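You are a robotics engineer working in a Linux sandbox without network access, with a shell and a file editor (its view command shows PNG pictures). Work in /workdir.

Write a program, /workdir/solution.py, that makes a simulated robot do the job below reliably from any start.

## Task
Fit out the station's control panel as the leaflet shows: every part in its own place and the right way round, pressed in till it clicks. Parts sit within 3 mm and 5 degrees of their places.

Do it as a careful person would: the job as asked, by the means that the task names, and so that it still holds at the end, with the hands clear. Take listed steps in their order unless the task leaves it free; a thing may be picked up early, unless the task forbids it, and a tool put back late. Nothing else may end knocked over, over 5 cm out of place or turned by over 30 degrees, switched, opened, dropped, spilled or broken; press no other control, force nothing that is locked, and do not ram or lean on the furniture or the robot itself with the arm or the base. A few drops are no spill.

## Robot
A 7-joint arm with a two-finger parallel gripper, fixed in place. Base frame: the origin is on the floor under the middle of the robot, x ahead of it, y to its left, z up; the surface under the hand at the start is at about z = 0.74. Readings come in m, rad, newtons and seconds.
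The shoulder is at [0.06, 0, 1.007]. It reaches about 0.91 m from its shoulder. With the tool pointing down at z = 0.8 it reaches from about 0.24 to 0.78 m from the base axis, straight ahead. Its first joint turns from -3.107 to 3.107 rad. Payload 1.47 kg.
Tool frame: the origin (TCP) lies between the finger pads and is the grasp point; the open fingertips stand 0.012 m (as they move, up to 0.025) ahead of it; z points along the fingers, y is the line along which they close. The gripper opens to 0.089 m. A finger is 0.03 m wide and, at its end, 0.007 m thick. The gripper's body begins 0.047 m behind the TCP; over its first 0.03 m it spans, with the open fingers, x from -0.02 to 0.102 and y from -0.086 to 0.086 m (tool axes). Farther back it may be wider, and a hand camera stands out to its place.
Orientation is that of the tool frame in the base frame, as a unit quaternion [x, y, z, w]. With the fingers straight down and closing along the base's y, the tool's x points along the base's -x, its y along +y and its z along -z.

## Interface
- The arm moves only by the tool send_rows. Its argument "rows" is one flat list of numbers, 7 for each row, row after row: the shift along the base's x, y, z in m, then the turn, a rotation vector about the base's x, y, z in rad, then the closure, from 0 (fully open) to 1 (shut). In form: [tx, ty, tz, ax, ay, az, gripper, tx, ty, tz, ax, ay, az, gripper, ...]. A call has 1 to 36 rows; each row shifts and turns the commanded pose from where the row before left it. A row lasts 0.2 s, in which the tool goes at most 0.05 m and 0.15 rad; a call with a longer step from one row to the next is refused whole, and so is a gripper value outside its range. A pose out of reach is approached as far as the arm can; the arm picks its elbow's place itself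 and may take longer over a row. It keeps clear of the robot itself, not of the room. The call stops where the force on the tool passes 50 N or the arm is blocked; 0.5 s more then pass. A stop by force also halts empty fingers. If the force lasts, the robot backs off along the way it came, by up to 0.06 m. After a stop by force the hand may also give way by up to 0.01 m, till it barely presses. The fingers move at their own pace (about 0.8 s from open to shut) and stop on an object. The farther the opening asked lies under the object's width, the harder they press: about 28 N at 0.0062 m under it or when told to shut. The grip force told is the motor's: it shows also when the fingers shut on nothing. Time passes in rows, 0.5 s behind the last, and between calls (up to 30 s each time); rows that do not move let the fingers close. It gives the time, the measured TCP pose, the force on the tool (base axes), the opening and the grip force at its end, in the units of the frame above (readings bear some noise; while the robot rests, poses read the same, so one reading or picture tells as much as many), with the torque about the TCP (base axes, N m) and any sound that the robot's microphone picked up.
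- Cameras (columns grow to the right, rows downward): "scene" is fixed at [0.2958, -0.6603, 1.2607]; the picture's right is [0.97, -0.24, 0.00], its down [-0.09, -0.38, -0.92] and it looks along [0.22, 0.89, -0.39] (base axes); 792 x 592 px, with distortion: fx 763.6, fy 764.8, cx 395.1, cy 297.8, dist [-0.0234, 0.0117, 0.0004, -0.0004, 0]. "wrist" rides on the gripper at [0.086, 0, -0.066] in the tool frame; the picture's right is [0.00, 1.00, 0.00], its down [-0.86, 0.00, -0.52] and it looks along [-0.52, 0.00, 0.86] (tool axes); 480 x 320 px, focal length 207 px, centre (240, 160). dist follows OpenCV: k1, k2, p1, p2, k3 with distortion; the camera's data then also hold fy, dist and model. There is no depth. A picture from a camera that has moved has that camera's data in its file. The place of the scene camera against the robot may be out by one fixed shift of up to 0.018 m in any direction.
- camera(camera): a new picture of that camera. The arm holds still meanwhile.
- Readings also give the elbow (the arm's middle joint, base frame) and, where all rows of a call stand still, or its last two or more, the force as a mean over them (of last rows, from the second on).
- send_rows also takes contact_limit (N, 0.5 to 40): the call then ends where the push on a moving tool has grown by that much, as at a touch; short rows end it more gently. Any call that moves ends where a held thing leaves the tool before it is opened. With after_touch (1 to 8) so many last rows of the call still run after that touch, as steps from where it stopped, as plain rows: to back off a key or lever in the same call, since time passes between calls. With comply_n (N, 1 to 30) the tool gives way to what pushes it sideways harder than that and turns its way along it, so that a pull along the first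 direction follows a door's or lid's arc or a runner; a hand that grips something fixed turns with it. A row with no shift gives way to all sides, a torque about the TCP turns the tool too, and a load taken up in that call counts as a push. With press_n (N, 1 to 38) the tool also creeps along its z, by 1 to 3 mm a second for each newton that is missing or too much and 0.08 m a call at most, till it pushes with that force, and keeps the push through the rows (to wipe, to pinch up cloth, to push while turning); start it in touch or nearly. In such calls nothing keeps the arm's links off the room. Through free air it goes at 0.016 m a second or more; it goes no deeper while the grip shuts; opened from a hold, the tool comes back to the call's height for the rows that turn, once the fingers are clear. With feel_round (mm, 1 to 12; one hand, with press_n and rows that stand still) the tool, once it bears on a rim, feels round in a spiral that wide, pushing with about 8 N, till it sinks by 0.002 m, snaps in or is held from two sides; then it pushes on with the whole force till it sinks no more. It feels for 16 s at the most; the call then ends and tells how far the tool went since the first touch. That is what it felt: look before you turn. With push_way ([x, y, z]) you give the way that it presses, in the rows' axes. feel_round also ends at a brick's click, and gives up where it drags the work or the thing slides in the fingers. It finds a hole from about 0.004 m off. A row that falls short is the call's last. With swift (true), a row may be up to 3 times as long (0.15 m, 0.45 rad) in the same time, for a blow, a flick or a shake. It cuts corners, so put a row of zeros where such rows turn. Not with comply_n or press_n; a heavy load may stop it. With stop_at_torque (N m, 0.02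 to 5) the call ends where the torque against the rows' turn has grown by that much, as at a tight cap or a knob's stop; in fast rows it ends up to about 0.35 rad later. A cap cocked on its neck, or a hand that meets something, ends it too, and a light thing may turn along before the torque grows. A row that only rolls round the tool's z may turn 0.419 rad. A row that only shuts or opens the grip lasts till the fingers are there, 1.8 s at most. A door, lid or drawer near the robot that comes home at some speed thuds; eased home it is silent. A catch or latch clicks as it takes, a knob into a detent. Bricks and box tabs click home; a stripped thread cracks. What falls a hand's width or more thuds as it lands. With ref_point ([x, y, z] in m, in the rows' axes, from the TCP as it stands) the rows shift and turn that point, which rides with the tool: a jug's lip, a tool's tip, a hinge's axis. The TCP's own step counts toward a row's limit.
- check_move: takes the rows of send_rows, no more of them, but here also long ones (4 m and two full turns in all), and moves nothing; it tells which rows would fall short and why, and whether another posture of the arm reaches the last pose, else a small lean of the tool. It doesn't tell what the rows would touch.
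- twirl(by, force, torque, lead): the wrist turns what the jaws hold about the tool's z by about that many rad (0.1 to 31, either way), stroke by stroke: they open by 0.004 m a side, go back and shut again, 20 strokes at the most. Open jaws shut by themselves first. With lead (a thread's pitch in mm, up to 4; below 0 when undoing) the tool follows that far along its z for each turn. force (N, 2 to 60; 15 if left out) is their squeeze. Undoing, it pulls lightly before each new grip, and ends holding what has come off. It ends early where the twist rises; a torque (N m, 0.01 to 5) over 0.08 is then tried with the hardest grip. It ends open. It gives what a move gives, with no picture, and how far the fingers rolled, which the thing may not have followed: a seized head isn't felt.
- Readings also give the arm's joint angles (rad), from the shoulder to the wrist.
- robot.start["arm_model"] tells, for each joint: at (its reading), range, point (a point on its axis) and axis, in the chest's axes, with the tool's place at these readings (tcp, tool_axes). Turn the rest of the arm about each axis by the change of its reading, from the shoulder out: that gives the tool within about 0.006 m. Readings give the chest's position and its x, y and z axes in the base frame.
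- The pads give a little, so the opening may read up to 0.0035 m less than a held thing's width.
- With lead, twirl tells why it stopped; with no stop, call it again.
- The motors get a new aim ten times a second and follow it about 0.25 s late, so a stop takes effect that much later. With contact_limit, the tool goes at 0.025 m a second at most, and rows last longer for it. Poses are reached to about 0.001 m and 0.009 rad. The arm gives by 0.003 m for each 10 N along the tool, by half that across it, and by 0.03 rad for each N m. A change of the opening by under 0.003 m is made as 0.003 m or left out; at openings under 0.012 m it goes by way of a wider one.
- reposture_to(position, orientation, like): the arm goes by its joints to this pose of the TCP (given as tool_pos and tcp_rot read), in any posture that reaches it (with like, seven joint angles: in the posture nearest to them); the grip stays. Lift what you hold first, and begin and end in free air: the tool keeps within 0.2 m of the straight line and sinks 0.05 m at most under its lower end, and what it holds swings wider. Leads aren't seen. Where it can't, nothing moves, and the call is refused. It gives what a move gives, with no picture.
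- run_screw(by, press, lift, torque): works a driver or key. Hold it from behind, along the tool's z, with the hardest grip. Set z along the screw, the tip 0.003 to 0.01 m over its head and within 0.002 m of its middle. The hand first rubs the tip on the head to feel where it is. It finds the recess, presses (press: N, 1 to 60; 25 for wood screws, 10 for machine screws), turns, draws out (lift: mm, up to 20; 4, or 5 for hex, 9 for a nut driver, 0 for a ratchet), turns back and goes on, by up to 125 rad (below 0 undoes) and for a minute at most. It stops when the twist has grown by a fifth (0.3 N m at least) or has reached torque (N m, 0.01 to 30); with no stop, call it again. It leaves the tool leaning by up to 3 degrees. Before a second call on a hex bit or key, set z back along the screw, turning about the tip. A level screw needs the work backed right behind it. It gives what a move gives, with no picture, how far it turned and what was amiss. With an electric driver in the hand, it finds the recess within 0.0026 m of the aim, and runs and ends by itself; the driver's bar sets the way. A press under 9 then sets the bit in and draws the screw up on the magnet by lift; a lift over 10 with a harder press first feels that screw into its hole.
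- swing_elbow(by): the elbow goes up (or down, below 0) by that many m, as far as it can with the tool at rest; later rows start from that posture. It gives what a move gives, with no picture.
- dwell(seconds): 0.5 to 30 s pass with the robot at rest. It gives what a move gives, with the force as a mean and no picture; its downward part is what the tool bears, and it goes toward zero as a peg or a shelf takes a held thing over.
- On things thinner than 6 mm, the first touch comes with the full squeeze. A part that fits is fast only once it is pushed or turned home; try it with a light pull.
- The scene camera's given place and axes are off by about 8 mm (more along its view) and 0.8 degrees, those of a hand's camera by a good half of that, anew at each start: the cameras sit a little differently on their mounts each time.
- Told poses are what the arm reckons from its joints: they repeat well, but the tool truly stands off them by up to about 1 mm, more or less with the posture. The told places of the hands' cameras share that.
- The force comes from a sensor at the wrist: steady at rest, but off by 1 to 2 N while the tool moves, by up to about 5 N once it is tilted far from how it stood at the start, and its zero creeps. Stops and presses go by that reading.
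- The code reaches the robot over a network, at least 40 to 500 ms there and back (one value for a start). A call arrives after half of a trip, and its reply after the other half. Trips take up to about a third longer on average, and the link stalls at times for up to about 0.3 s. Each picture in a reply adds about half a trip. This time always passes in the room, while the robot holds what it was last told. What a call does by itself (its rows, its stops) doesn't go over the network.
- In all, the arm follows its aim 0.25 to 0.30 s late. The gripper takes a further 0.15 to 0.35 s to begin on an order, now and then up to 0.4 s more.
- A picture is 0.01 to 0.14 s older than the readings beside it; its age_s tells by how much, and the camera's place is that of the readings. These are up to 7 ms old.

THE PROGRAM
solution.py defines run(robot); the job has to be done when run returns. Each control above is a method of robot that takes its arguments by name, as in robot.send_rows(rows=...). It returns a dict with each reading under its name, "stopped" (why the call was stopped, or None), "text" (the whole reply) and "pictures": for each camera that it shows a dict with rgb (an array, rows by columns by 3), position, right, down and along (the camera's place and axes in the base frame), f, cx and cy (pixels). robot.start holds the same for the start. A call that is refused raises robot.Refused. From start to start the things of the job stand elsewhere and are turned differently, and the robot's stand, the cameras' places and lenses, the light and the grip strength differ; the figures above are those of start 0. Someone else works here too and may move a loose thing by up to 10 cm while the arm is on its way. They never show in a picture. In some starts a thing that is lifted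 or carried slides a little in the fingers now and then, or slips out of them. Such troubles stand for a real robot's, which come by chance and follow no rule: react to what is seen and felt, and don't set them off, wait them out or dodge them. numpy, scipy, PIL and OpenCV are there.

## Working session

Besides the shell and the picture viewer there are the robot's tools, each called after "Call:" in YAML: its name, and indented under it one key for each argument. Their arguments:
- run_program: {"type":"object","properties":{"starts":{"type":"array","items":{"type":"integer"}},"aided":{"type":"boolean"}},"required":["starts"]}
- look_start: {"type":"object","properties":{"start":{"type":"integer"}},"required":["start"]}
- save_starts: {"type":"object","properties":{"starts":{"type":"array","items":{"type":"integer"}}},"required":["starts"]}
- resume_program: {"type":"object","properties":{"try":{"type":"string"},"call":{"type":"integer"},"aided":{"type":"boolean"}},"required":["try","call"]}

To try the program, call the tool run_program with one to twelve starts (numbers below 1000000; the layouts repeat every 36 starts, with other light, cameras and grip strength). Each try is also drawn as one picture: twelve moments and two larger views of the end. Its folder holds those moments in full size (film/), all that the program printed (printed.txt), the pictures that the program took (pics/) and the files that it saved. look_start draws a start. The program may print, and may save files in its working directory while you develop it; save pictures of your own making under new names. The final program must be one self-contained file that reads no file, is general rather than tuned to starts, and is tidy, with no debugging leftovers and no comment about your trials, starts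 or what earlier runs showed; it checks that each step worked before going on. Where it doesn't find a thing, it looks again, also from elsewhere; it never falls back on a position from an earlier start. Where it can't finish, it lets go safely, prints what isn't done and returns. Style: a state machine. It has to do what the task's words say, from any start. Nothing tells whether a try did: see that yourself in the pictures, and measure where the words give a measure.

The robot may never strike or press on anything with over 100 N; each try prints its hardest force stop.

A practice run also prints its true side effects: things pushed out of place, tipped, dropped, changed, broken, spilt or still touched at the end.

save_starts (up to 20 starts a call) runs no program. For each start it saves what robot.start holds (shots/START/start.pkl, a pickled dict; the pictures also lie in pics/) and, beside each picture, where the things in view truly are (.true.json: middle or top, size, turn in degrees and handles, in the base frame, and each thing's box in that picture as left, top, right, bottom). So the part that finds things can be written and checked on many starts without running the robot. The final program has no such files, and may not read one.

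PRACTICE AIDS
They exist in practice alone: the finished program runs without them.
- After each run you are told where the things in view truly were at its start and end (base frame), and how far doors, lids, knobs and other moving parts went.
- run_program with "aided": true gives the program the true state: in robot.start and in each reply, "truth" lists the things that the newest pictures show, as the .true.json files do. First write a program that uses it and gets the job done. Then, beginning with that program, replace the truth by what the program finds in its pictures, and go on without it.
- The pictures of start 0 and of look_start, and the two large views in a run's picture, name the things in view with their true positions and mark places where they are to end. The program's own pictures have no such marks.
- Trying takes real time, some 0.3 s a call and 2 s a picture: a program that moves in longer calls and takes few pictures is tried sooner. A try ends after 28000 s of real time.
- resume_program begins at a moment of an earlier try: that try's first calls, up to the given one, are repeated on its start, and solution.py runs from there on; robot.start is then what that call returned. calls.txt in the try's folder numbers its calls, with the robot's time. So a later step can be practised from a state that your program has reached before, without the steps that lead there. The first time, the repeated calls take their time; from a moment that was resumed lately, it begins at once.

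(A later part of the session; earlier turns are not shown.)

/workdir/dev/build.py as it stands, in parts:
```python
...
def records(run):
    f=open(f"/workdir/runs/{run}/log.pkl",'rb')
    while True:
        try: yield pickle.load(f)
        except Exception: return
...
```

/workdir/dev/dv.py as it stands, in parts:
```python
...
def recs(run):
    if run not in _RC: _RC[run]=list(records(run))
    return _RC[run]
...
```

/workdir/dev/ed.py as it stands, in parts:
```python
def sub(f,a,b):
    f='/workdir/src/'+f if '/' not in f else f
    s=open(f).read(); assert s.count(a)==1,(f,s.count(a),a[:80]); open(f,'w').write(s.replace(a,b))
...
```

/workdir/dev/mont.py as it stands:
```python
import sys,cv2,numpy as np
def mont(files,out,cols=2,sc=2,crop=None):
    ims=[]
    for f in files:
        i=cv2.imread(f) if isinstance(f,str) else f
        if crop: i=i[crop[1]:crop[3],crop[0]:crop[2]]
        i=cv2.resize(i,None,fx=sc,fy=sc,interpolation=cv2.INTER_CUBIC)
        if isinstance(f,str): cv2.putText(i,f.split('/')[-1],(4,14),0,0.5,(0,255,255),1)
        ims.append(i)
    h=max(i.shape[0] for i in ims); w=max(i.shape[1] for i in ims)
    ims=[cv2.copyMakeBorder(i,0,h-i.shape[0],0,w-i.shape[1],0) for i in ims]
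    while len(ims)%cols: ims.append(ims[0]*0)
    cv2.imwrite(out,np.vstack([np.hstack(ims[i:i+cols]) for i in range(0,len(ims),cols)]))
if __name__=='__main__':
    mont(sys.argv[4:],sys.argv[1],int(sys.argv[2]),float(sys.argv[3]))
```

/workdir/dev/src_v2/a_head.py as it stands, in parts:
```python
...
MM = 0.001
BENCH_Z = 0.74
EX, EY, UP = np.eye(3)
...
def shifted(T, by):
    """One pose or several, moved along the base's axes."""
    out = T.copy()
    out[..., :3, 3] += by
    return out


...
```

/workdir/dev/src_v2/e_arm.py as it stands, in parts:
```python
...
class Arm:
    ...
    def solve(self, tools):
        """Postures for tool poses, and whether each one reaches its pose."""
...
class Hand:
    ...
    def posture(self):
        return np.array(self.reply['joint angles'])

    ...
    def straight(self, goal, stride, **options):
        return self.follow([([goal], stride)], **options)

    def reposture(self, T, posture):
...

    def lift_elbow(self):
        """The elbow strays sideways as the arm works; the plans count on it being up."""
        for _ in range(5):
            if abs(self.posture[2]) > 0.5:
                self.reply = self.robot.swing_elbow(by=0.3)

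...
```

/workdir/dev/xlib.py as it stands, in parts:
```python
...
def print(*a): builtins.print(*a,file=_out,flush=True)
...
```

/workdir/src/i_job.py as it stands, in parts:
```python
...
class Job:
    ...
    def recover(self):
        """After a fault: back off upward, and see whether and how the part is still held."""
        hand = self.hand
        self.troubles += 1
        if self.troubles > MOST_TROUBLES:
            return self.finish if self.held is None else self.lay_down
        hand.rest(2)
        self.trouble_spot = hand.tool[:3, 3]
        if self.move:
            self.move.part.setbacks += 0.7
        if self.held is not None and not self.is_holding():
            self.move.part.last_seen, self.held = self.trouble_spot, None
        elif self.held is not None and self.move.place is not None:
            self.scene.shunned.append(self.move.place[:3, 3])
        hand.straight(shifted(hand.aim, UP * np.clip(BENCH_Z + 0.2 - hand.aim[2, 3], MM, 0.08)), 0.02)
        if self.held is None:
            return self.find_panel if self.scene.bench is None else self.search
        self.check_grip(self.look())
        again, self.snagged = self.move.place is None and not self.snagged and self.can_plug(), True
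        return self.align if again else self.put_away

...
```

```bash
cd /workdir && cat dev/t53.py; cat > dev/t60.py <<'E'
import sys,numpy as np
sys.path.insert(0,'dev')
from build import records
R=list(records(sys.argv[1]))
a,b=int(sys.argv[2]),int(sys.argv[3])
n=0
for r in R:
    if r[0]=='state':
        if a<=r[1]<=b: print('--',r[2])
    elif r[0]=='call':
        n+=1
        rep=r[-1]
        if a<=n<=b and isinstance(rep,dict) and 'joint angles' in rep: print(n,r[1],np.round(rep['tool_pos'],3),np.round(rep['joint angles'],2),np.round(rep['elbow'],3),str(rep.get('stopped'))[:60])
E
python - <<'E'
import sys
sys.path.insert(0,'/workdir/dev')
from build import records
for i,r in enumerate(records('026_start98')):
    print(r[0],[type(x).__name__ if not isinstance(x,(int,str)) else x for x in r[1:]])
    if i>6: break
E
cat dev/wrap.py
```

```text
from dv import *
run,a,b=sys.argv[1],int(sys.argv[2]),int(sys.argv[3])
for r in recs(run):
    if r[0]=='call' and a<=r[1]<=b:
        k=r[3]; n=len(k.get('rows',[]))//7; rep=r[4]
        print(r[1],r[2],n,{x:y for x,y in k.items() if x!='rows'},rep['tool_pos'],rep['wrist_force'],rep['wrist_torque'],rep['gripper_width'],rep['stopped'],'|',rep['text'][:int(sys.argv[4])] if len(sys.argv)>4 else '')
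    if r[0]=='state' and a<=r[1]<=b: print('--',r[2])
start [0, 'dict']
state [0, 'find_panel', 'dict']
call [1, 'send_rows', 'dict', 'dict']
call [2, 'reposture_to', 'dict', 'dict']
call [3, 'send_rows', 'dict', 'dict']
pic [4, 'dict', 'dict', 'NoneType']
state [4, 'survey', 'dict']
call [5, 'send_rows', 'dict', 'dict']


# ================= development harness
import pickle as _pk, time as _tm, traceback as _tb, base64 as _b64
_out=open('out.txt','w'); _log=open('log.pkl','wb'); _N=[_FIRST]; _T0=_tm.time(); _CLK=[0]
def _f(x):
    if isinstance(x,(float,np.floating)): return f'{x:.4g}' if abs(x)<0.1 else f'{x:.2f}'
    if isinstance(x,(tuple,list,np.ndarray)): return '['+' '.join(_f(y) if not isinstance(y,(float,np.floating)) else f'{round(float(y),3):g}' for y in x)+']'
    return str(x)
def note(*a): print('   ',*map(_f,a),file=_out,flush=True)
def _snap(job):
    s=job.scene; P=s.parts
    return dict(parts=[{k:v for k,v in vars(p).items() if k not in('shape','host','solid','seat','depth','name','colour')} for p in P],
        scene={k:getattr(s,k) for k in('panel','leaflet','holder','bench','gain','shunned')},mount=job.hand.mount.copy(),closure=job.hand.closure,aim=job.hand.aim,
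        job={k:v for k,v in vars(job).items() if k not in('hand','arm','scene','planner','views','move')},
        move=job.move and (P.index(job.move.part),tuple(job.move.grasp),job.move.place),reply={k:v for k,v in job.hand.reply.items() if k not in('pictures','truth')})
def _restore(job,d):
    job.scene.card.lie='stowed'
    for p,v in zip(job.scene.parts,d['parts']): vars(p).update(v)
    vars(job.scene).update(d['scene']); job.hand.mount[:]=d['mount']; job.hand.closure=d['closure']; vars(job).update(d['job']); job.hand.reply=d['reply']; job.hand.aim=d['aim']
    if d['move']: job.move=Move(job.scene.parts[d['move'][0]],Grasp(*d['move'][1]),d['move'][2])
def mark(job,state):
    _NOW[:]=job,state.__name__
    print(f'#{_N[0]} {state.__name__} t={_CLK[0]:.0f} real={_tm.time()-_T0:.0f}',file=_out,flush=True)
    _pk.dump(('state',_N[0],state.__name__,_snap(job)),_log); _log.flush()
    if _STOP and state.__name__=='choose' and sum(p.fitted for p in job.scene.parts)>=_STOP: raise SystemExit
_NOW=[None,None]; _follow=Hand.follow
def _follow_or_drop(self,legs,**o):
    job,state=_NOW; k=job.move and job.scene.parts.index(job.move.part)
    if job.held is not None and state=='align' and k in _DROPS and not o and len(legs)>1 and len(legs[-2][0])>3:
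        chain=legs[-2][0]; rng=np.random.default_rng([k,_SEED,int(1e4*abs(job.scene.panel[0,3]))])
        at=np.array([carry(inverse(job.scene.panel)@T@job.held,job.move.part.shape.middle) for T in chain])
        over=np.flatnonzero((np.abs(at[:,0])<0.165)&(np.abs(at[:,1])<0.115)) if _DROPS[k]=='p' else np.arange(1,3)
        n=max(1,rng.choice(over))
        if _DROPS.pop(k)=='p' and rng.random()>_CHANCE: return _follow(self,legs,**o)
        _follow(self,legs[:-2]+[(chain[:n],0.035)])
        self.set_opening(job.move.grasp.width+0.01); self.send([np.r_[0,0,0,rng.normal(0,0.04,3).clip(-.08,.08)]]*3)
        note('TEST DROP',job.move.part.name,at[n-1]); raise Fault('test drop')
    return _follow(self,legs,**o)
Hand.follow=_follow_or_drop
class _Rob:
    def __init__(s,r): s.r=r; s.start=r.start; s.Refused=r.Refused; s.job=None
    def __getattr__(s,name):
        def f(**k):
            _N[0]+=1; r=getattr(s.r,name)(**k); _CLK[0]=r.get('clock',_CLK[0])
            if name=='camera':
                _pk.dump(('pic',_N[0],r['pictures'],_snap(s.job),r.get('truth')),_log); _log.flush()
            else: _pk.dump(('call',_N[0],name,k,{a:b for a,b in r.items() if a not in('pictures','truth')}),_log)
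            if r.get('heard') and r['heard']!='snap': note('SOUND',r['heard'])
            return r
        return f
def run(robot):
    rob=_Rob(robot); snap=_RESUME and _pk.loads(_b64.b64decode(_RESUME))
    if snap: rob.start=snap['start']
    _pk.dump(('start',0,{k:v for k,v in rob.start.items() if k!='pictures'}),_log)
    job=rob.job=Job(rob); state='find_panel'
    if snap: _restore(job,snap); state=snap['state']
    try: job.run(getattr(job,state))
    except SystemExit: pass
    except Exception: print(_tb.format_exc(),file=_out,flush=True); raise
    finally: _log.flush()
```

```bash
cd /workdir && cat > dev/t60.py <<'E'
from dv import *
run,a,b=sys.argv[1],int(sys.argv[2]),int(sys.argv[3])
for r in recs(run):
    if r[0]=='call' and a<=r[1]<=b:
        rep=r[4]
        print(r[1],r[2],np.round(rep['tool_pos'],3),np.round(rep['joint angles'],2),np.round(rep['elbow'],3),str(rep.get('stopped'))[:70])
    if r[0]=='state' and a<=r[1]<=b: print('--',r[2])
E
python dev/t60.py 026_start98 108 155
cat > dev/t61.py <<'E'
from dv import *
import glob,os
rows=[]
for d in sorted(glob.glob('runs/02[0-9]_*')):
    run=os.path.basename(d)
    if not os.path.exists(d+'/log.pkl'): continue
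    best=(-9,)
    nb=0
    for r in recs(run):
        if r[0]=='call' and r[1]>4:
            q=r[4]['joint angles']
            if q[0]>best[0]: best=(q[0],r[1],np.round(q,2),np.round(r[4]['elbow'],3))
            if 'blocked' in str(r[4]['stopped']): nb+=1
    if best[0]>1.55 or nb: print(run,best,nb)
E
python dev/t61.py
```

```text
108 send_rows [0.502 0.484 0.828] [ 0.97  0.79 -0.2   1.31  0.17  1.05  1.53] [0.207 0.195 1.177] stopped in row 7: the force on the tool changed by as much as was aske
109 send_rows [0.502 0.483 0.827] [ 0.97  0.79 -0.2   1.32  0.17  1.05  1.52] [0.207 0.195 1.177] None
110 send_rows [0.502 0.484 0.822] [ 0.97  0.8  -0.2   1.32  0.17  1.04  1.53] [0.208 0.196 1.175] None
111 send_rows [0.502 0.484 0.822] [ 0.97  0.8  -0.2   1.32  0.17  1.04  1.53] [0.208 0.196 1.175] None
112 send_rows [0.502 0.484 0.822] [ 0.97  0.8  -0.2   1.32  0.17  1.04  1.53] [0.208 0.196 1.175] None
-- release
113 send_rows [0.502 0.484 0.822] [ 0.97  0.8  -0.2   1.32  0.17  1.04  1.53] [0.208 0.196 1.175] None
114 send_rows [0.5   0.482 0.873] [ 0.97  0.73 -0.21  1.28  0.15  1.14  1.54] [0.201 0.187 1.191] None
-- choose
-- inspect
116 send_rows [0.093 0.586 0.825] [1.2  0.44 0.24 2.01 0.72 0.5  1.57] [0.11  0.165 1.25 ] None
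-- take
118 send_rows [0.091 0.586 0.771] [1.22 0.57 0.26 2.   0.82 0.39 1.46] [0.117 0.193 1.227] None
119 send_rows [0.091 0.586 0.771] [1.22 0.57 0.26 2.   0.82 0.39 1.46] [0.117 0.192 1.227] None
120 send_rows [0.092 0.586 0.796] [1.23 0.51 0.23 2.   0.79 0.44 1.51] [0.111 0.18  1.238] None
-- set_down
121 send_rows [0.171 0.658 0.807] [ 1.89  1.07 -0.33  1.18 -0.8   1.24  2.11] [-0.013  0.271  1.105] None
123 send_rows [0.171 0.658 0.784] [ 1.89  1.12 -0.33  1.16 -0.8   1.23  2.13] [-0.014  0.276  1.091] None
124 send_rows [0.171 0.658 0.782] [ 1.89  1.12 -0.33  1.15 -0.8   1.23  2.14] [-0.014  0.277  1.089] stopped in row 8: the force on the tool changed by as much as was aske
125 send_rows [0.171 0.658 0.782] [ 1.89  1.12 -0.33  1.15 -0.8   1.23  2.14] [-0.014  0.277  1.089] None
126 send_rows [0.171 0.658 0.836] [ 1.9   1.01 -0.33  1.2  -0.8   1.26  2.08] [-0.013  0.266  1.12 ] None
-- choose
-- inspect
127 send_rows [0.171 0.659 0.837] [ 1.9   1.01 -0.33  1.2  -0.81  1.26  2.08] [-0.013  0.266  1.12 ] stopped in row 2: the arm was blocked (arm near the robot's body); the
-- recover
128 send_rows [0.171 0.658 0.836] [ 1.9   1.01 -0.33  1.2  -0.8   1.26  2.08] [-0.013  0.266  1.12 ] None
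129 send_rows [0.171 0.658 0.839] [ 1.9   1.01 -0.33  1.2  -0.81  1.26  2.08] [-0.013  0.265  1.121] stopped in row 2: the arm was blocked (arm near the robot's body); the
-- search
130 send_rows [0.171 0.658 0.839] [ 1.9   1.01 -0.33  1.2  -0.81  1.26  2.08] [-0.013  0.265  1.121] stopped in row 1: the arm was blocked (arm near the robot's body); the
-- recover
131 send_rows [0.171 0.658 0.838] [ 1.9   1.01 -0.33  1.2  -0.81  1.26  2.08] [-0.013  0.265  1.121] None
132 send_rows [0.171 0.658 0.841] [ 1.9   1.01 -0.33  1.2  -0.81  1.26  2.08] [-0.013  0.265  1.122] stopped in row 2: the arm was blocked (arm near the robot's body); the
-- search
133 send_rows [0.172 0.658 0.841] [ 1.9   1.   -0.33  1.2  -0.81  1.26  2.08] [-0.013  0.265  1.122] stopped in row 2: the arm was blocked (arm near the robot's body); the
-- recover
134 send_rows [0.171 0.658 0.84 ] [ 1.9   1.01 -0.33  1.2  -0.81  1.26  2.08] [-0.013  0.265  1.122] None
135 send_rows [0.171 0.658 0.841] [ 1.9   1.   -0.33  1.2  -0.81  1.26  2.08] [-0.013  0.265  1.122] stopped in row 2: the arm was blocked (arm near the robot's body); the
-- search
136 send_rows [0.171 0.658 0.84 ] [ 1.9   1.   -0.33  1.2  -0.81  1.26  2.08] [-0.013  0.265  1.122] stopped in row 1: the arm was blocked (arm near the robot's body); the
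-- recover
137 send_rows [0.171 0.658 0.84 ] [ 1.9   1.   -0.33  1.2  -0.81  1.26  2.08] [-0.013  0.265  1.122] None
138 send_rows [0.171 0.658 0.841] [ 1.9   1.   -0.33  1.2  -0.81  1.26  2.08] [-0.013  0.265  1.122] stopped in row 2: the arm was blocked (arm near the robot's body); the
-- search
139 send_rows [0.172 0.658 0.841] [ 1.9   1.   -0.33  1.2  -0.81  1.26  2.08] [-0.013  0.265  1.122] stopped in row 1: the arm was blocked (arm near the robot's body); the
-- recover
140 send_rows [0.171 0.658 0.841] [ 1.9   1.   -0.33  1.2  -0.81  1.26  2.08] [-0.013  0.265  1.122] None
141 send_rows [0.172 0.658 0.845] [ 1.9   1.   -0.33  1.2  -0.81  1.26  2.08] [-0.013  0.264  1.124] stopped in row 2: the arm was blocked (arm near the robot's body); the
-- search
142 send_rows [0.158 0.581 0.958] [ 1.1   0.13  0.31  2.12 -0.09  0.4   0.07] [0.086 0.086 1.291] None
144 send_rows [0.137 0.674 0.969] [ 1.28  0.9   0.45  0.75 -0.35  1.55 -1.13] [0.113 0.255 1.152] None
146 send_rows [0.208 0.663 0.97 ] [ 1.32  0.86  0.06  0.76 -0.05  1.52  1.26] [0.119 0.25  1.158] None
-- choose
-- inspect
148 send_rows [0.178 0.658 0.842] [ 1.06  0.9   0.55  1.18 -0.46  1.18 -1.52] [0.162 0.238 1.155] None
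-- take
150 send_rows [0.179 0.658 0.787] [ 1.06  0.97  0.53  1.22 -0.49  1.08 -1.51] [0.167 0.246 1.136] None
151 send_rows [0.179 0.658 0.787] [ 1.06  0.97  0.53  1.22 -0.49  1.08 -1.51] [0.167 0.246 1.136] None
152 send_rows [0.179 0.658 0.812] [ 1.06  0.93  0.54  1.21 -0.48  1.12 -1.52] [0.165 0.242 1.145] None
-- align
153 swing_elbow [0.178 0.658 0.812] [ 1.13  0.9   0.43  1.22 -0.38  1.1  -1.56] [0.152 0.244 1.15 ] None
154 send_rows [0.532 0.454 0.891] [ 0.99  0.74 -0.35  1.23  0.25  1.21  1.42] [0.204 0.186 1.189] Nonebash:  9817 Killed                     python dev/t61.py
```

```bash
cd /workdir && cat > dev/t61.py <<'E'
import sys; sys.path.insert(0,'dev')
from build import records
import glob,os,numpy as np
for d in sorted(glob.glob('runs/02[3-9]_*')):
    run=os.path.basename(d)
    if not os.path.exists(d+'/log.pkl'): continue
    best=(-9,)
    nb=0
    for r in records(run):
        if r[0]=='call' and r[1]>4:
            q=r[4]['joint angles']
            if q[0]>best[0]: best=(q[0],r[1],np.round(q,2),np.round(r[4]['elbow'],3))
            if 'blocked' in str(r[4]['stopped']): nb+=1
    if best[0]>1.55 or nb: print(run,best,nb,flush=True)
E
python dev/t61.py; df -h /workdir | tail -1; free -g | head -2
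```

```text
023_start68 (1.869, 210, array([ 1.87,  0.81, -0.22,  1.62, -1.33,  0.82,  2.24]), array([-0.002,  0.24 ,  1.172])) 0
024_start68 (1.991, 172, array([ 1.99,  1.32, -0.96,  1.  , -0.1 ,  1.28,  1.81]), array([-0.02 ,  0.283,  1.051])) 0
024_start69 (1.674, 149, array([ 1.67, -0.19, -1.23,  2.85,  1.15,  0.32,  0.9 ]), array([ 0.113, -0.034,  1.298])) 0
024_start70 (1.911, 318, array([ 1.91,  1.  , -0.43,  1.26, -0.67,  1.13,  2.  ]), array([-0.01 ,  0.264,  1.126])) 0
024_start71 (1.88, 164, array([ 1.88,  1.2 , -0.39,  0.87, -0.6 ,  1.55,  2.07]), array([-0.01 ,  0.283,  1.069])) 0
024_start72 (1.803, 138, array([ 1.8 ,  1.24, -0.38,  0.76, -0.51,  1.75,  2.14]), array([0.012, 0.289, 1.057])) 0
024_start73 (1.901, 47, array([ 1.9 ,  0.96, -0.56,  1.07,  0.49,  1.23,  1.38]), array([0.   , 0.261, 1.138])) 0
024_start74 (1.899, 109, array([ 1.9 ,  1.  , -0.31,  1.2 , -0.83,  1.27,  2.09]), array([-0.013,  0.264,  1.123])) 0
024_start76 (1.918, 65, array([ 1.92,  0.67, -0.28,  1.84, -1.25,  0.49,  2.09]), array([-0.002,  0.214,  1.205])) 0
024_start77 (1.902, 188, array([ 1.9 ,  1.07, -0.47,  1.24, -0.72,  1.1 ,  2.05]), array([-0.008,  0.272,  1.106])) 0
024_start78 (1.885, 86, array([ 1.88,  1.14, -0.64,  1.08, -0.36,  1.5 ,  2.07]), array([0.002, 0.28 , 1.091])) 0
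024_start79 (1.925, 47, array([ 1.92,  0.73, -0.43,  1.66, -0.81,  0.59,  1.77]), array([0.   , 0.224, 1.193])) 0
025_start80 (1.916, 135, array([ 1.92,  0.96, -0.63,  1.31, -0.35,  0.96, -1.4 ]), array([-1.000e-03,  2.600e-01,  1.139e+00])) 0
025_start81 (1.925, 234, array([ 1.92,  0.69, -0.28,  1.84, -0.94,  0.78,  2.19]), array([-0.004,  0.216,  1.201])) 0
025_start83 (1.906, 88, array([ 1.91,  1.21, -0.52,  0.9 , -0.5 ,  1.49,  2.01]), array([-0.011,  0.283,  1.068])) 0
025_start84 (1.843, 205, array([ 1.84,  1.18, -0.52,  0.95, -0.53,  1.4 ,  2.  ]), array([0.007, 0.285, 1.076])) 0
025_start85 (1.775, 233, array([ 1.78,  0.82, -0.48,  1.41,  0.41,  1.  ,  1.21]), array([0.034, 0.246, 1.173])) 0
025_start86 (1.918, 131, array([ 1.92,  1.03, -0.55,  1.27, -0.68,  1.07,  1.99]), array([-0.008,  0.267,  1.119])) 0
025_start87 (1.815, 160, array([ 1.82,  1.25, -0.42,  0.74, -0.48,  1.76,  2.13]), array([0.01 , 0.29 , 1.052])) 0
025_start91 (1.897, 94, array([ 1.9 ,  0.99, -0.39,  1.23, -0.53,  1.58,  2.26]), array([-0.008,  0.263,  1.128])) 0
026_start100 (1.909, 192, array([ 1.91,  1.21, -0.46,  0.87, -0.54,  1.54,  2.04]), array([-0.015,  0.282,  1.067])) 0
026_start101 (1.88, 215, array([ 1.88,  1.23, -0.59,  0.91, -0.45,  1.42,  1.97]), array([-1.000e-03,  2.860e-01,  1.063e+00])) 0
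026_start102 (1.92, 87, array([ 1.92,  1.22, -0.62,  0.92, -0.42,  1.43,  1.97]), array([-0.01 ,  0.283,  1.068])) 0
026_start81 (2.04, 113, array([ 2.04,  0.49, -0.47,  2.04, -1.17,  0.47,  2.04]), array([-0.   ,  0.171,  1.243])) 0
026_start92 (1.716, 627, array([ 1.72,  1.28, -0.43,  0.74, -0.51,  1.67,  2.09]), array([0.039, 0.295, 1.044])) 0
026_start93 (1.876, 155, array([ 1.88,  1.12, -0.39,  0.96, -0.54,  1.48,  2.06]), array([-0.007,  0.278,  1.09 ])) 0
026_start96 (1.773, 210, array([ 1.77,  0.78, -0.36,  1.44,  0.31,  0.98,  1.34]), array([0.03 , 0.24 , 1.181])) 0
026_start97 (1.85, 160, array([ 1.85,  1.12, -0.58,  1.1 , -0.42,  1.5 ,  2.1 ]), array([0.01 , 0.28 , 1.096])) 0
026_start98 (1.902, 126, array([ 1.9 ,  1.01, -0.33,  1.2 , -0.8 ,  1.26,  2.08]), array([-0.013,  0.266,  1.12 ])) 10
026_start99 (1.866, 232, array([ 1.87,  0.82, -0.62,  1.38,  0.5 ,  1.1 ,  1.16]), array([0.018, 0.242, 1.175])) 0
/dev/vda        252G   12G   70G  15% /
               total        used        free      shared  buff/cache   available
Mem:               3           0           1           0           2           3
```

```bash
cd /workdir && python - <<'E'
import sys; sys.path.insert(0,'dev')
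from ed import sub
sub('e_arm.py','''    def lift_elbow(self):
        """The elbow strays sideways as the arm works; the plans count on it being up."""
        for _ in range(5):
            if abs(self.posture[2]) > 0.5:
''','''    def lift_elbow(self, allowed=0.5):
        """The elbow strays sideways as the arm works, even against the robot's body; the plans count on it being up."""
        for _ in range(5):
            if abs(self.posture[2]) > allowed:
''')
sub('i_job.py','''        hand.straight(shifted(hand.aim, UP * np.clip(BENCH_Z + 0.2 - hand.aim[2, 3], MM, 0.08)), 0.02)
        if self.held is None:
''','''        clear = shifted(hand.aim, UP * np.clip(BENCH_Z + 0.2 - hand.aim[2, 3], MM, 0.08))
        if hand.straight(clear, 0.02):
            hand.lift_elbow(0.1)
            hand.straight(clear, 0.02)
        if self.held is None:
''')
E
python dev/build.py resume 026_start98 126 - 3 && awk 'length>120' src/e_arm.py
```

```text
(no output)
```

Call:
resume_program:
  try: "026_start98"
  call: 126

```text
start 98: the program ran to its end; ended at 321 s after 18 calls; force stops 0; side effects: none; picture: runs/027_start98/film.png
truly, at the start (base frame, m): power module middle [0.201, 0.637, 0.761], turned 66.0 degrees; processor module middle [0.318, 0.384, 0.761], turned 63.0 degrees; input module middle [0.086, 0.593, 0.754], turned 138.0 degrees; output module middle [0.302, 0.675, 0.754], turned -62.0 degrees; analogue module middle [0.271, 0.526, 0.754], turned -2.0 degrees; end module middle [0.246, 0.441, 0.752], turned -137.0 degrees; orange terminal block middle [0.876, 0.232, 0.748], turned -60.0 degrees; green terminal block middle [0.702, 0.231, 0.748], turned -61.0 degrees; red terminal block middle [0.712, 0.077, 0.748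], turned -16.0 degrees; blue terminal block middle [0.764, 0.173, 0.748], turned -100.0 degrees; memory card middle [0.456, 0.244, 0.76], turned -45.0 degrees; plug-in relay middle [0.633, 0.096, 0.751], turned -143.0 degrees; plug-in relay middle [0.745, 0.002, 0.751], turned -48.0 degrees; plug-in relay middle [0.71, -0.041, 0.751], turned -16.0 degrees; plug-in relay middle [0.818, 0.289, 0.751], turned -13.0 degrees; purple fuse carrier middle [0.678, 0.162, 0.747], turned 168.0 degrees
truly, at the end (base frame, m): power module middle [0.469, 0.516, 0.797], turned -45.0 degrees; processor module middle [0.501, 0.485, 0.799], turned -45.0 degrees; input module middle [0.527, 0.459, 0.797], turned -45.0 degrees; output module middle [0.302, 0.675, 0.754], turned -62.0 degrees; analogue module middle [0.271, 0.526, 0.754], turned -2.0 degrees; end module middle [0.246, 0.441, 0.752], turned -137.0 degrees; orange terminal block middle [0.876, 0.232, 0.748], turned -60.0 degrees; green terminal block middle [0.702, 0.231, 0.748], turned -61.0 degrees; red terminal block middle [0.712, 0.077, 0.748], turned -16.0 degrees; blue terminal block middle [0.764, 0.173, 0.748], turned -100.0 degrees; memory card middle [0.456, 0.244, 0.76], turned -45.0 degrees; plug-in relay middle [0.633, 0.096, 0.751], turned -143.0 degrees; plug-in relay middle [0.745, 0.002, 0.751], turned -48.0 degrees; plug-in relay middle [0.71, -0.041, 0.751], turned -16.0 degrees; plug-in relay middle [0.818, 0.289, 0.751], turned -13.0 degrees; purple fuse carrier middle [0.678, 0.162, 0.747], turned 168.0 degrees
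```

```bash
cd /workdir && python dev/t60.py 027_start98 126 150; cat runs/027_start98/out.txt | head -40
```

```text
-- choose
-- inspect
127 send_rows [0.179 0.658 0.842] [ 1.05  0.9   0.56  1.19 -0.46  1.18 -1.53] [0.163 0.237 1.155] None
-- take
129 send_rows [0.179 0.658 0.787] [ 1.06  0.97  0.53  1.22 -0.49  1.07 -1.5 ] [0.167 0.246 1.136] None
130 send_rows [0.179 0.658 0.787] [ 1.06  0.97  0.53  1.22 -0.49  1.07 -1.5 ] [0.167 0.246 1.136] None
131 send_rows [0.179 0.658 0.812] [ 1.06  0.94  0.54  1.21 -0.48  1.12 -1.51] [0.165 0.242 1.145] None
-- align
132 swing_elbow [0.179 0.658 0.812] [ 1.11  0.91  0.46  1.21 -0.4   1.1  -1.54] [0.156 0.244 1.149] None
133 send_rows [0.532 0.454 0.892] [ 0.97  0.74 -0.32  1.24  0.22  1.2   1.43] [0.205 0.184 1.191] None
135 send_rows [0.532 0.454 0.824] [ 0.97  0.81 -0.3   1.31  0.24  1.06  1.42] [0.212 0.194 1.174] None
-- plug
137 send_rows [0.532 0.454 0.818] [ 0.96  0.81 -0.29  1.32  0.24  1.04  1.42] [0.213 0.195 1.172] stopped in row 7: the force on the tool changed by as much as was aske
138 send_rows [0.532 0.453 0.817] [ 0.96  0.81 -0.29  1.32  0.25  1.04  1.41] [0.214 0.195 1.172] None
139 send_rows [0.532 0.453 0.813] [ 0.96  0.82 -0.29  1.33  0.25  1.02  1.41] [0.214 0.195 1.171] None
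140 send_rows [0.532 0.453 0.813] [ 0.96  0.81 -0.29  1.34  0.25  1.02  1.41] [0.213 0.195 1.172] None
141 send_rows [0.532 0.453 0.813] [ 0.96  0.81 -0.29  1.34  0.25  1.02  1.41] [0.213 0.195 1.172] None
-- release
142 send_rows [0.532 0.453 0.813] [ 0.96  0.81 -0.29  1.34  0.25  1.02  1.41] [0.213 0.195 1.172] None
143 send_rows [0.53  0.451 0.864] [ 0.97  0.74 -0.3   1.31  0.22  1.12  1.43] [0.206 0.184 1.19 ] None
-- choose
#126 choose t=0 real=166
#126 inspect t=0 real=166
    move input module flat [0 0 1] plug 3.30
    travel 3 [0.001 0.002] [1.05 0.9 0.56 1.19 -0.46 1.18 -1.53]
    refit input module flat [0.001 0.006] [0 0 1] 2.77 0.92
#128 take t=286 real=170
    down [0.183 -0.188 0.305] 0.005088
    width 0.05 0.05006 22.10
#131 align t=294 real=174
    travel 2 [0.001 0.005] [0.97 0.74 -0.32 1.24 0.22 1.2 1.43]
    grip 0.38 [0.368 0.064 -0.146] 0.08274 [0.74 0.42 0.22] 
    seat [-0.117 -0.015 0.043] 0.88 off [-1.132 -0.487 78.783] [0.149 -0.046 0.247]
    grip 0.36 [0.323 0.057 -0.116] 0.093 [0.71 0.32 0.3] 
    seat [-0.082 -0.022 0.046] 0.83 off [-0.453 0.198 11.479] [0.149 -0.045 0.283]
#136 plug t=308 real=187
    touch [-0.241 -0.015 5.579] False
    press 10 [-0.366 -0.246 4.203] [0.211 0.105 0.283] [-2 -3.5 9] False
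    press 18 [-0.352 -0.175 -0.099] [0.467 0.087 0.283] [-1.7 -3 14] True
    eased [-0.334 -0.209 -0.115] [0.511 -0.019 0.283] [3.5 2.8 3.2]
#141 release t=317 real=196
    verify 2.42
#144 choose t=320 real=198
```

```bash
cd /workdir && python dev/build.py resume 026_start98 127 - 3
```

```text
(no output)
```

Call:
resume_program:
  try: "026_start98"
  call: 127

```text
start 98: the program ran to its end; ended at 362 s after 50 calls; force stops 0; side effects: none; picture: runs/028_start98/film.png
truly, at the start (base frame, m): power module middle [0.201, 0.637, 0.761], turned 66.0 degrees; processor module middle [0.318, 0.384, 0.761], turned 63.0 degrees; input module middle [0.086, 0.593, 0.754], turned 138.0 degrees; output module middle [0.302, 0.675, 0.754], turned -62.0 degrees; analogue module middle [0.271, 0.526, 0.754], turned -2.0 degrees; end module middle [0.246, 0.441, 0.752], turned -137.0 degrees; orange terminal block middle [0.876, 0.232, 0.748], turned -60.0 degrees; green terminal block middle [0.702, 0.231, 0.748], turned -61.0 degrees; red terminal block middle [0.712, 0.077, 0.748], turned -16.0 degrees; blue terminal block middle [0.764, 0.173, 0.748], turned -100.0 degrees; memory card middle [0.456, 0.244, 0.76], turned -45.0 degrees; plug-in relay middle [0.633, 0.096, 0.751], turned -143.0 degrees; plug-in relay middle [0.745, 0.002, 0.751], turned -48.0 degrees; plug-in relay middle [0.71, -0.041, 0.751], turned -16.0 degrees; plug-in relay middle [0.818, 0.289, 0.751], turned -13.0 degrees; purple fuse carrier middle [0.678, 0.162, 0.747], turned 168.0 degrees
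truly, at the end (base frame, m): power module middle [0.469, 0.516, 0.797], turned -45.0 degrees; processor module middle [0.501, 0.485, 0.799], turned -45.0 degrees; input module middle [0.527, 0.459, 0.797], turned -45.0 degrees; output module middle [0.302, 0.675, 0.754], turned -62.0 degrees; analogue module middle [0.271, 0.526, 0.754], turned -2.0 degrees; end module middle [0.246, 0.441, 0.752], turned -137.0 degrees; orange terminal block middle [0.876, 0.232, 0.748], turned -60.0 degrees; green terminal block middle [0.702, 0.231, 0.748], turned -61.0 degrees; red terminal block middle [0.712, 0.077, 0.748], turned -16.0 degrees; blue terminal block middle [0.764, 0.173, 0.748], turned -100.0 degrees; memory card middle [0.456, 0.244, 0.76], turned -45.0 degrees; plug-in relay middle [0.633, 0.096, 0.751], turned -143.0 degrees; plug-in relay middle [0.745, 0.002, 0.751], turned -48.0 degrees; plug-in relay middle [0.71, -0.041, 0.751], turned -16.0 degrees; plug-in relay middle [0.818, 0.289, 0.751], turned -13.0 degrees; purple fuse carrier middle [0.678, 0.162, 0.747], turned 168.0 degrees
```

```bash
cd /workdir && python dev/t60.py 028_start98 126 145
```

```text
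-- recover
128 send_rows [0.171 0.658 0.837] [ 1.9   1.01 -0.33  1.2  -0.8   1.26  2.08] [-0.013  0.266  1.12 ] None
129 send_rows [0.171 0.659 0.841] [ 1.9   1.01 -0.33  1.2  -0.81  1.26  2.08] [-0.013  0.265  1.122] stopped in row 3: the arm was blocked (arm near the robot's body); the
130 swing_elbow [0.171 0.658 0.84 ] [ 1.9   1.01 -0.33  1.2  -0.81  1.26  2.08] [-0.013  0.265  1.121] None
131 swing_elbow [0.171 0.658 0.84 ] [ 1.9   1.01 -0.33  1.2  -0.81  1.26  2.08] [-0.013  0.265  1.121] None
132 swing_elbow [0.171 0.658 0.84 ] [ 1.9   1.01 -0.33  1.2  -0.81  1.26  2.08] [-0.013  0.265  1.121] None
133 swing_elbow [0.171 0.658 0.84 ] [ 1.9   1.01 -0.33  1.2  -0.81  1.26  2.08] [-0.013  0.265  1.121] None
134 swing_elbow [0.171 0.658 0.84 ] [ 1.9   1.01 -0.33  1.2  -0.81  1.26  2.08] [-0.013  0.265  1.121] None
135 send_rows [0.171 0.658 0.842] [ 1.9   1.   -0.33  1.2  -0.81  1.26  2.08] [-0.013  0.264  1.123] stopped in row 2: the arm was blocked (arm near the robot's body); the
-- search
136 send_rows [0.171 0.658 0.841] [ 1.9   1.   -0.33  1.2  -0.81  1.26  2.08] [-0.013  0.265  1.122] stopped in row 1: the arm was blocked (arm near the robot's body); the
-- recover
137 send_rows [0.171 0.658 0.842] [ 1.9   1.   -0.33  1.2  -0.81  1.26  2.08] [-0.013  0.264  1.123] None
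138 send_rows [0.172 0.658 0.842] [ 1.9   1.   -0.33  1.2  -0.81  1.26  2.08] [-0.013  0.264  1.123] stopped in row 2: the arm was blocked (arm near the robot's body); the
139 swing_elbow [0.171 0.658 0.842] [ 1.9   1.   -0.33  1.2  -0.81  1.26  2.08] [-0.013  0.264  1.123] None
140 swing_elbow [0.171 0.658 0.842] [ 1.9   1.   -0.33  1.2  -0.81  1.26  2.08] [-0.013  0.264  1.123] None
141 swing_elbow [0.171 0.658 0.842] [ 1.9   1.   -0.33  1.2  -0.81  1.26  2.08] [-0.013  0.264  1.123] None
142 swing_elbow [0.171 0.658 0.842] [ 1.9   1.   -0.33  1.2  -0.81  1.26  2.08] [-0.013  0.264  1.123] None
143 swing_elbow [0.171 0.658 0.842] [ 1.9   1.   -0.33  1.2  -0.81  1.26  2.08] [-0.013  0.264  1.123] None
144 send_rows [0.172 0.658 0.842] [ 1.9   1.   -0.33  1.2  -0.81  1.26  2.08] [-0.013  0.264  1.123] stopped in row 2: the arm was blocked (arm near the robot's body); the
-- search
145 send_rows [0.171 0.658 0.842] [ 1.9   1.   -0.33  1.2  -0.81  1.26  2.08] [-0.013  0.264  1.123] stopped in row 1: the arm was blocked (arm near the robot's body); the
-- recover
```

```bash
cd /workdir && python dev/t53.py 028_start98 129 131 900; python dev/t60.py 028_start98 145 165 | cut -c1-150
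cat > solution.py <<'E'
import numpy as np
from scipy.spatial.transform import Rotation
def show(tag,r): print(tag,np.round(r['tool_pos'],3),np.round(r['joint angles'],2),np.round(r['elbow'],3),r['stopped'],flush=True)
def run(robot):
    s=robot.start; show('start',s)
    for rows in ([0,0,0.02,0,0,0,0.27]*3,[0.02,0,0.02,0,0,0,0.27]*3,[0.02,0,0,0,0,0,0.27]*3):
        print(robot.check_move(rows=rows)['text'][:400])
    q=np.array(s['joint angles']); 
    p=np.array(s['tool_pos'])+[0,0,0.08]
    try:
        r=robot.reposture_to(position=p.tolist(),orientation=s['tcp_rot'],like=[1.65,0.9,0,1.2,-1.0,1.4,2.2]); show('repo',r); print(r['text'][:400])
    except robot.Refused as e: print('refused',e)
    r=robot.send_rows(rows=[0,0,0.01,0,0,0,0.27]*3); show('up',r)
E
```

```text
129 send_rows 8 {} [0.1714, 0.659, 0.8412] [1.9, 1.2, 1.3] [-0.11, 0.25, -0.15] 0.0644 stopped in row 3: the arm was blocked (arm near the robot's body); the commanded pose is now the measured one | clock: 281.9
tool_pos: [0.1714, 0.659, 0.8412]
tcp_rot: [0.865, -0.003, 0.502, -0.002]
wrist_force: [1.9, 1.2, 1.3]
wrist_torque: [-0.11, 0.25, -0.15]
gripper_width: 0.0644
grasp_force: 0.1
joint angles: [1.902, 1.007, -0.333, 1.197, -0.806, 1.264, 2.079]
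elbow: [-0.0133, 0.265, 1.1221]
joints allow a turn about the tool's z of: [0.0, -5.236]
chest position: [0.0001, 0.0001, 1.007]
chest axes: [[1.0, 0.0, 0.0], [0.0, 1.0, 0.0], [0.0, 0.0, 1.0]]
stops so far: 2
stopped in row 3: the arm was blocked (arm near the robot's body); the commanded pose is now the measured one
130 swing_elbow 0 {'by': 0.3} [0.1711, 0.6582, 0.8396] [2.1, 0.9, 0.0] [-0.09, 0.14, -0.13] 0.0644 None | clock: 283.0
tool_pos: [0.1711, 0.6582, 0.8396]
tcp_rot: [0.865, -0.002, 0.501, 0.0]
wrist_force: [2.1, 0.9, 0.0]
wrist_torque: [-0.09, 0.14, -0.13]
gripper_width: 0.0644
grasp_force: 0.2
joint angles: [1.902, 1.009, -0.333, 1.197, -0.806, 1.264, 2.079]
elbow: [-0.0131, 0.2651, 1.121]
out of reach, approached as far as the arm can: row 1
chest position: [0.0001, 0.0001, 1.007]
chest axes: [[1.0, 0.0, 0.0], [0.0, 1.0, 0.0], [0.0, 0.0, 1.0]]
stops so far: 2
131 swing_elbow 0 {'by': 0.3} [0.1711, 0.6582, 0.8396] [2.1, 0.9, 0.0] [-0.1, 0.15, -0.14] 0.0641 None | clock: 284.0
tool_pos: [0.1711, 0.6582, 0.8396]
tcp_rot: [0.865, -0.002, 0.501, 0.0]
wrist_force: [2.1, 0.9, 0.0]
wrist_torque: [-0.1, 0.15, -0.14]
gripper_width: 0.0641
grasp_force: 0.1
joint angles: [1.902, 1.009, -0.333, 1.197, -0.806, 1.264, 2.079]
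elbow: [-0.0131, 0.2651, 1.121]
out of reach, approached as far as the arm can: row 1
chest position: [0.0001, 0.0001, 1.007]
chest axes: [[1.0, 0.0, 0.0], [0.0, 1.0, 0.0], [0.0, 0.0, 1.0]]
stops so far: 2
145 send_rows [0.171 0.658 0.842] [ 1.9   1.   -0.33  1.2  -0.81  1.26  2.08] [-0.013  0.264  1.123] stopped in row 1: the arm was blocked (arm near t
-- recover
146 send_rows [0.171 0.658 0.842] [ 1.9   1.   -0.33  1.2  -0.81  1.26  2.08] [-0.013  0.264  1.123] None
147 send_rows [0.171 0.658 0.843] [ 1.9   1.   -0.33  1.2  -0.81  1.26  2.08] [-0.013  0.264  1.123] stopped in row 2: the arm was blocked (arm near t
148 swing_elbow [0.171 0.658 0.842] [ 1.9   1.   -0.33  1.2  -0.81  1.26  2.08] [-0.013  0.264  1.123] None
149 swing_elbow [0.171 0.658 0.842] [ 1.9   1.   -0.33  1.2  -0.81  1.26  2.08] [-0.013  0.264  1.123] None
150 swing_elbow [0.171 0.658 0.842] [ 1.9   1.   -0.33  1.2  -0.81  1.26  2.08] [-0.013  0.264  1.123] None
151 swing_elbow [0.171 0.658 0.842] [ 1.9   1.   -0.33  1.2  -0.81  1.26  2.08] [-0.013  0.264  1.123] None
152 swing_elbow [0.171 0.658 0.842] [ 1.9   1.   -0.33  1.2  -0.81  1.26  2.08] [-0.013  0.264  1.123] None
153 send_rows [0.172 0.658 0.844] [ 1.9   1.   -0.33  1.2  -0.81  1.26  2.08] [-0.013  0.264  1.124] stopped in row 2: the arm was blocked (arm near t
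-- search
154 send_rows [0.158 0.581 0.959] [ 1.1   0.13  0.3   2.12 -0.09  0.4   0.06] [0.086 0.085 1.291] None
156 send_rows [0.138 0.674 0.969] [ 1.27  0.89  0.44  0.77 -0.34  1.53 -1.12] [0.114 0.252 1.155] None
158 send_rows [0.208 0.661 0.969] [ 1.32  0.84  0.06  0.8  -0.04  1.5   1.26] [0.119 0.247 1.163] None
-- choose
-- inspect
160 send_rows [0.178 0.659 0.842] [ 1.06  0.9   0.55  1.18 -0.46  1.18 -1.52] [0.161 0.238 1.155] None
-- take
162 send_rows [0.178 0.658 0.787] [ 1.07  0.97  0.52  1.22 -0.49  1.07 -1.5 ] [0.166 0.246 1.136] None
163 send_rows [0.178 0.658 0.787] [ 1.07  0.97  0.52  1.22 -0.49  1.08 -1.5 ] [0.166 0.246 1.136] None
164 send_rows [0.178 0.659 0.813] [ 1.06  0.93  0.54  1.21 -0.48  1.12 -1.51] [0.164 0.242 1.145] None
-- align
165 swing_elbow [0.178 0.659 0.812] [ 1.14  0.9   0.4   1.22 -0.35  1.09 -1.56] [0.15  0.244 1.151] None
```

Call:
resume_program:
  try: "026_start98"
  call: 127

```text
start 98: the program ran to its end; ended at 283 s after 5 calls; force stops 0; side effects: none; picture: runs/029_start98/film.png
truly, at the start (base frame, m): power module middle [0.201, 0.637, 0.761], turned 66.0 degrees; processor module middle [0.318, 0.384, 0.761], turned 63.0 degrees; input module middle [0.086, 0.593, 0.754], turned 138.0 degrees; output module middle [0.302, 0.675, 0.754], turned -62.0 degrees; analogue module middle [0.271, 0.526, 0.754], turned -2.0 degrees; end module middle [0.246, 0.441, 0.752], turned -137.0 degrees; orange terminal block middle [0.876, 0.232, 0.748], turned -60.0 degrees; green terminal block middle [0.702, 0.231, 0.748], turned -61.0 degrees; red terminal block middle [0.712, 0.077, 0.748], turned -16.0 degrees; blue terminal block middle [0.764, 0.173, 0.748], turned -100.0 degrees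; memory card middle [0.456, 0.244, 0.76], turned -45.0 degrees; plug-in relay middle [0.633, 0.096, 0.751], turned -143.0 degrees; plug-in relay middle [0.745, 0.002, 0.751], turned -48.0 degrees; plug-in relay middle [0.71, -0.041, 0.751], turned -16.0 degrees; plug-in relay middle [0.818, 0.289, 0.751], turned -13.0 degrees; purple fuse carrier middle [0.678, 0.162, 0.747], turned 168.0 degrees
truly, at the end (base frame, m): power module middle [0.469, 0.516, 0.797], turned -45.0 degrees; processor module middle [0.501, 0.485, 0.799], turned -45.0 degrees; input module middle [0.188, 0.658, 0.771], turned 180.0 degrees; output module middle [0.302, 0.675, 0.754], turned -62.0 degrees; analogue module middle [0.271, 0.526, 0.754], turned -2.0 degrees; end module middle [0.246, 0.441, 0.752], turned -137.0 degrees; orange terminal block middle [0.876, 0.232, 0.748], turned -60.0 degrees; green terminal block middle [0.702, 0.231, 0.748], turned -61.0 degrees; red terminal block middle [0.712, 0.077, 0.748], turned -16.0 degrees; blue terminal block middle [0.764, 0.173, 0.748], turned -100.0 degrees; memory card middle [0.456, 0.244, 0.76], turned -45.0 degrees; plug-in relay middle [0.633, 0.096, 0.751], turned -143.0 degrees; plug-in relay middle [0.745, 0.002, 0.751], turned -48.0 degrees; plug-in relay middle [0.71, -0.041, 0.751], turned -16.0 degrees; plug-in relay middle [0.818, 0.289, 0.751], turned -13.0 degrees; purple fuse carrier middle [0.678, 0.162, 0.747], turned 168.0 degrees
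start [0.171 0.659 0.837] [ 1.9   1.01 -0.33  1.2  -0.81  1.26  2.08] [-0.013  0.266  1.12 ] stopped in row 2: the arm was blocked (arm near the robot's body); the commanded pose is now the measured one
every row is in reach
every row is in reach
every row is in reach
repo [0.171 0.659 0.918] [ 1.72  0.87 -0.01  1.18 -1.04  1.45  2.05] [0.022 0.254 1.157] None
clock: 281.5
tool_pos: [0.1712, 0.659, 0.918]
tcp_rot: [0.865, -0.002, 0.502, -0.002]
wrist_force: [1.7, 0.7, 0.3]
wrist_torque: [-0.1, 0.12, -0.12]
gripper_width: 0.0644
grasp_force: 0.0
joint angles: [1.719, 0.866, -0.007, 1.176, -1.042, 1.454, 2.053]
elbow: [0.022, 0.2539, 1.157]
chest position: [0.0001, 0.0001, 1.007]
chest axes: [[1.0, 0.0, 0.0], [0.0, 1.0, 0.0], [0.0, 0.0, 1.0]]
stops so far
up [0.171 0.659 0.948] [ 1.72  0.83 -0.01  1.16 -1.03  1.48  2.01] [0.022 0.249 1.166] None
```

```bash
cd /workdir && cat runs/029_start98/printed.txt
```

```text
start [0.171 0.659 0.837] [ 1.9   1.01 -0.33  1.2  -0.81  1.26  2.08] [-0.013  0.266  1.12 ] stopped in row 2: the arm was blocked (arm near the robot's body); the commanded pose is now the measured one
every row is in reach
every row is in reach
every row is in reach
repo [0.171 0.659 0.918] [ 1.72  0.87 -0.01  1.18 -1.04  1.45  2.05] [0.022 0.254 1.157] None
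clock: 281.5
tool_pos: [0.1712, 0.659, 0.918]
tcp_rot: [0.865, -0.002, 0.502, -0.002]
wrist_force: [1.7, 0.7, 0.3]
wrist_torque: [-0.1, 0.12, -0.12]
gripper_width: 0.0644
grasp_force: 0.0
joint angles: [1.719, 0.866, -0.007, 1.176, -1.042, 1.454, 2.053]
elbow: [0.022, 0.2539, 1.157]
chest position: [0.0001, 0.0001, 1.007]
chest axes: [[1.0, 0.0, 0.0], [0.0, 1.0, 0.0], [0.0, 0.0, 1.0]]
stops so far
up [0.171 0.659 0.948] [ 1.72  0.83 -0.01  1.16 -1.03  1.48  2.01] [0.022 0.249 1.166] None
```

```bash
cd /workdir && python - <<'E'
import sys; sys.path.insert(0,'dev')
from ed import sub
sub('e_arm.py','''    def lift_elbow(self, allowed=0.5):
        """The elbow strays sideways as the arm works, even against the robot's body; the plans count on it being up."""
        for _ in range(5):
            if abs(self.posture[2]) > allowed:
''','''    def lift_elbow(self):
        """The elbow strays sideways as the arm works; the plans count on it being up."""
        for _ in range(5):
            if abs(self.posture[2]) > 0.5:
''')
sub('i_job.py','''        if hand.straight(clear, 0.02):
            hand.lift_elbow(0.1)
            hand.straight(clear, 0.02)
''','''        if 'blocked' in str(hand.straight(clear, 0.02)):
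            hand.reposture(clear, self.arm.solve([clear])[0][0])
''')
sub('i_job.py','''"""After a fault: back off upward, and see whether and how the part is still held."""''','''"""After a fault: back off upward, by the joints if the arm is blocked, and see how the part is held."""''')
E
grep -h -o "the arm was blocked[^;]*" runs/*/calls.txt | sort | uniq -c; python dev/build.py resume 026_start98 127 - 3
```

```text
(no output)
```

Call:
resume_program:
  try: "026_start98"
  call: 127

```text
start 98: the program ran to its end; ended at 348 s after 36 calls; force stops 0; side effects: none; picture: runs/030_start98/film.png
truly, at the start (base frame, m): power module middle [0.201, 0.637, 0.761], turned 66.0 degrees; processor module middle [0.318, 0.384, 0.761], turned 63.0 degrees; input module middle [0.086, 0.593, 0.754], turned 138.0 degrees; output module middle [0.302, 0.675, 0.754], turned -62.0 degrees; analogue module middle [0.271, 0.526, 0.754], turned -2.0 degrees; end module middle [0.246, 0.441, 0.752], turned -137.0 degrees; orange terminal block middle [0.876, 0.232, 0.748], turned -60.0 degrees; green terminal block middle [0.702, 0.231, 0.748], turned -61.0 degrees; red terminal block middle [0.712, 0.077, 0.748], turned -16.0 degrees; blue terminal block middle [0.764, 0.173, 0.748], turned -100.0 degrees; memory card middle [0.456, 0.244, 0.76], turned -45.0 degrees; plug-in relay middle [0.633, 0.096, 0.751], turned -143.0 degrees; plug-in relay middle [0.745, 0.002, 0.751], turned -48.0 degrees; plug-in relay middle [0.71, -0.041, 0.751], turned -16.0 degrees; plug-in relay middle [0.818, 0.289, 0.751], turned -13.0 degrees; purple fuse carrier middle [0.678, 0.162, 0.747], turned 168.0 degrees
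truly, at the end (base frame, m): power module middle [0.469, 0.516, 0.797], turned -45.0 degrees; processor module middle [0.501, 0.485, 0.799], turned -45.0 degrees; input module middle [0.527, 0.459, 0.796], turned -45.0 degrees; output module middle [0.302, 0.675, 0.754], turned -62.0 degrees; analogue module middle [0.271, 0.526, 0.754], turned -2.0 degrees; end module middle [0.246, 0.441, 0.752], turned -137.0 degrees; orange terminal block middle [0.876, 0.232, 0.748], turned -60.0 degrees; green terminal block middle [0.702, 0.231, 0.748], turned -61.0 degrees; red terminal block middle [0.712, 0.077, 0.748], turned -16.0 degrees; blue terminal block middle [0.764, 0.173, 0.748], turned -100.0 degrees; memory card middle [0.456, 0.244, 0.76], turned -45.0 degrees; plug-in relay middle [0.633, 0.096, 0.751], turned -143.0 degrees; plug-in relay middle [0.745, 0.002, 0.751], turned -48.0 degrees; plug-in relay middle [0.71, -0.041, 0.751], turned -16.0 degrees; plug-in relay middle [0.818, 0.289, 0.751], turned -13.0 degrees; purple fuse carrier middle [0.678, 0.162, 0.747], turned 168.0 degrees
```

```bash
cd /workdir && python dev/t60.py 030_start98 126 145 | cut -c1-150; head -20 runs/026_start98/calls.txt
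```

```text
-- recover
128 send_rows [0.171 0.658 0.837] [ 1.9   1.01 -0.33  1.2  -0.8   1.26  2.08] [-0.013  0.266  1.12 ] None
129 send_rows [0.171 0.659 0.841] [ 1.9   1.01 -0.33  1.2  -0.81  1.26  2.08] [-0.013  0.265  1.122] stopped in row 3: the arm was blocked (arm near t
130 reposture_to [0.172 0.658 0.917] [ 1.72  0.86 -0.01  1.18 -1.04  1.45  2.06] [0.022 0.254 1.158] None
131 send_rows [0.171 0.658 0.917] [ 1.72  0.86 -0.01  1.18 -1.04  1.45  2.06] [0.022 0.254 1.157] None
-- search
132 send_rows [0.158 0.582 0.959] [ 0.81  0.16  0.6   2.11 -0.2   0.42  0.15] [0.099 0.084 1.29 ] None
134 swing_elbow [0.158 0.582 0.959] [ 0.81  0.16  0.6   2.1  -0.2   0.42  0.15] [0.099 0.084 1.29 ] None
135 swing_elbow [0.158 0.582 0.959] [ 0.81  0.16  0.6   2.1  -0.2   0.42  0.15] [0.099 0.084 1.29 ] None
136 swing_elbow [0.158 0.582 0.959] [ 0.81  0.16  0.6   2.1  -0.2   0.42  0.15] [0.099 0.084 1.29 ] None
137 swing_elbow [0.158 0.582 0.959] [ 0.81  0.16  0.6   2.1  -0.2   0.42  0.15] [0.099 0.084 1.29 ] None
138 swing_elbow [0.158 0.582 0.959] [ 0.81  0.16  0.6   2.1  -0.2   0.42  0.15] [0.099 0.084 1.29 ] None
139 send_rows [0.138 0.674 0.969] [ 1.19  0.93  0.65  0.76 -0.51  1.56 -1.08] [0.125 0.253 1.15 ] None
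141 swing_elbow [0.138 0.674 0.969] [ 1.19  0.93  0.65  0.77 -0.51  1.56 -1.07] [0.125 0.253 1.15 ] None
142 swing_elbow [0.138 0.674 0.969] [ 1.19  0.93  0.65  0.77 -0.51  1.56 -1.07] [0.125 0.253 1.15 ] None
143 swing_elbow [0.138 0.675 0.969] [ 1.26  0.89  0.47  0.77 -0.36  1.53 -1.12] [0.116 0.253 1.154] None
144 send_rows [0.208 0.662 0.969] [ 1.32  0.86  0.08  0.78 -0.06  1.51  1.27] [0.12  0.249 1.159] None
-- choose
-- inspect
1 2.2 s send_rows
2 6.0 s reposture_to
3 7.2 s send_rows
4 7.5 s camera
5 13.0 s send_rows
6 13.2 s camera
7 14.5 s swing_elbow
8 15.6 s swing_elbow
9 16.7 s swing_elbow
10 17.8 s swing_elbow
11 18.8 s swing_elbow
12 21.2 s send_rows
13 21.4 s camera
14 24.1 s send_rows
15 24.4 s camera
16 27.1 s send_rows
17 27.4 s camera
18 30.1 s send_rows
19 30.3 s camera
20 33.0 s send_rows
```

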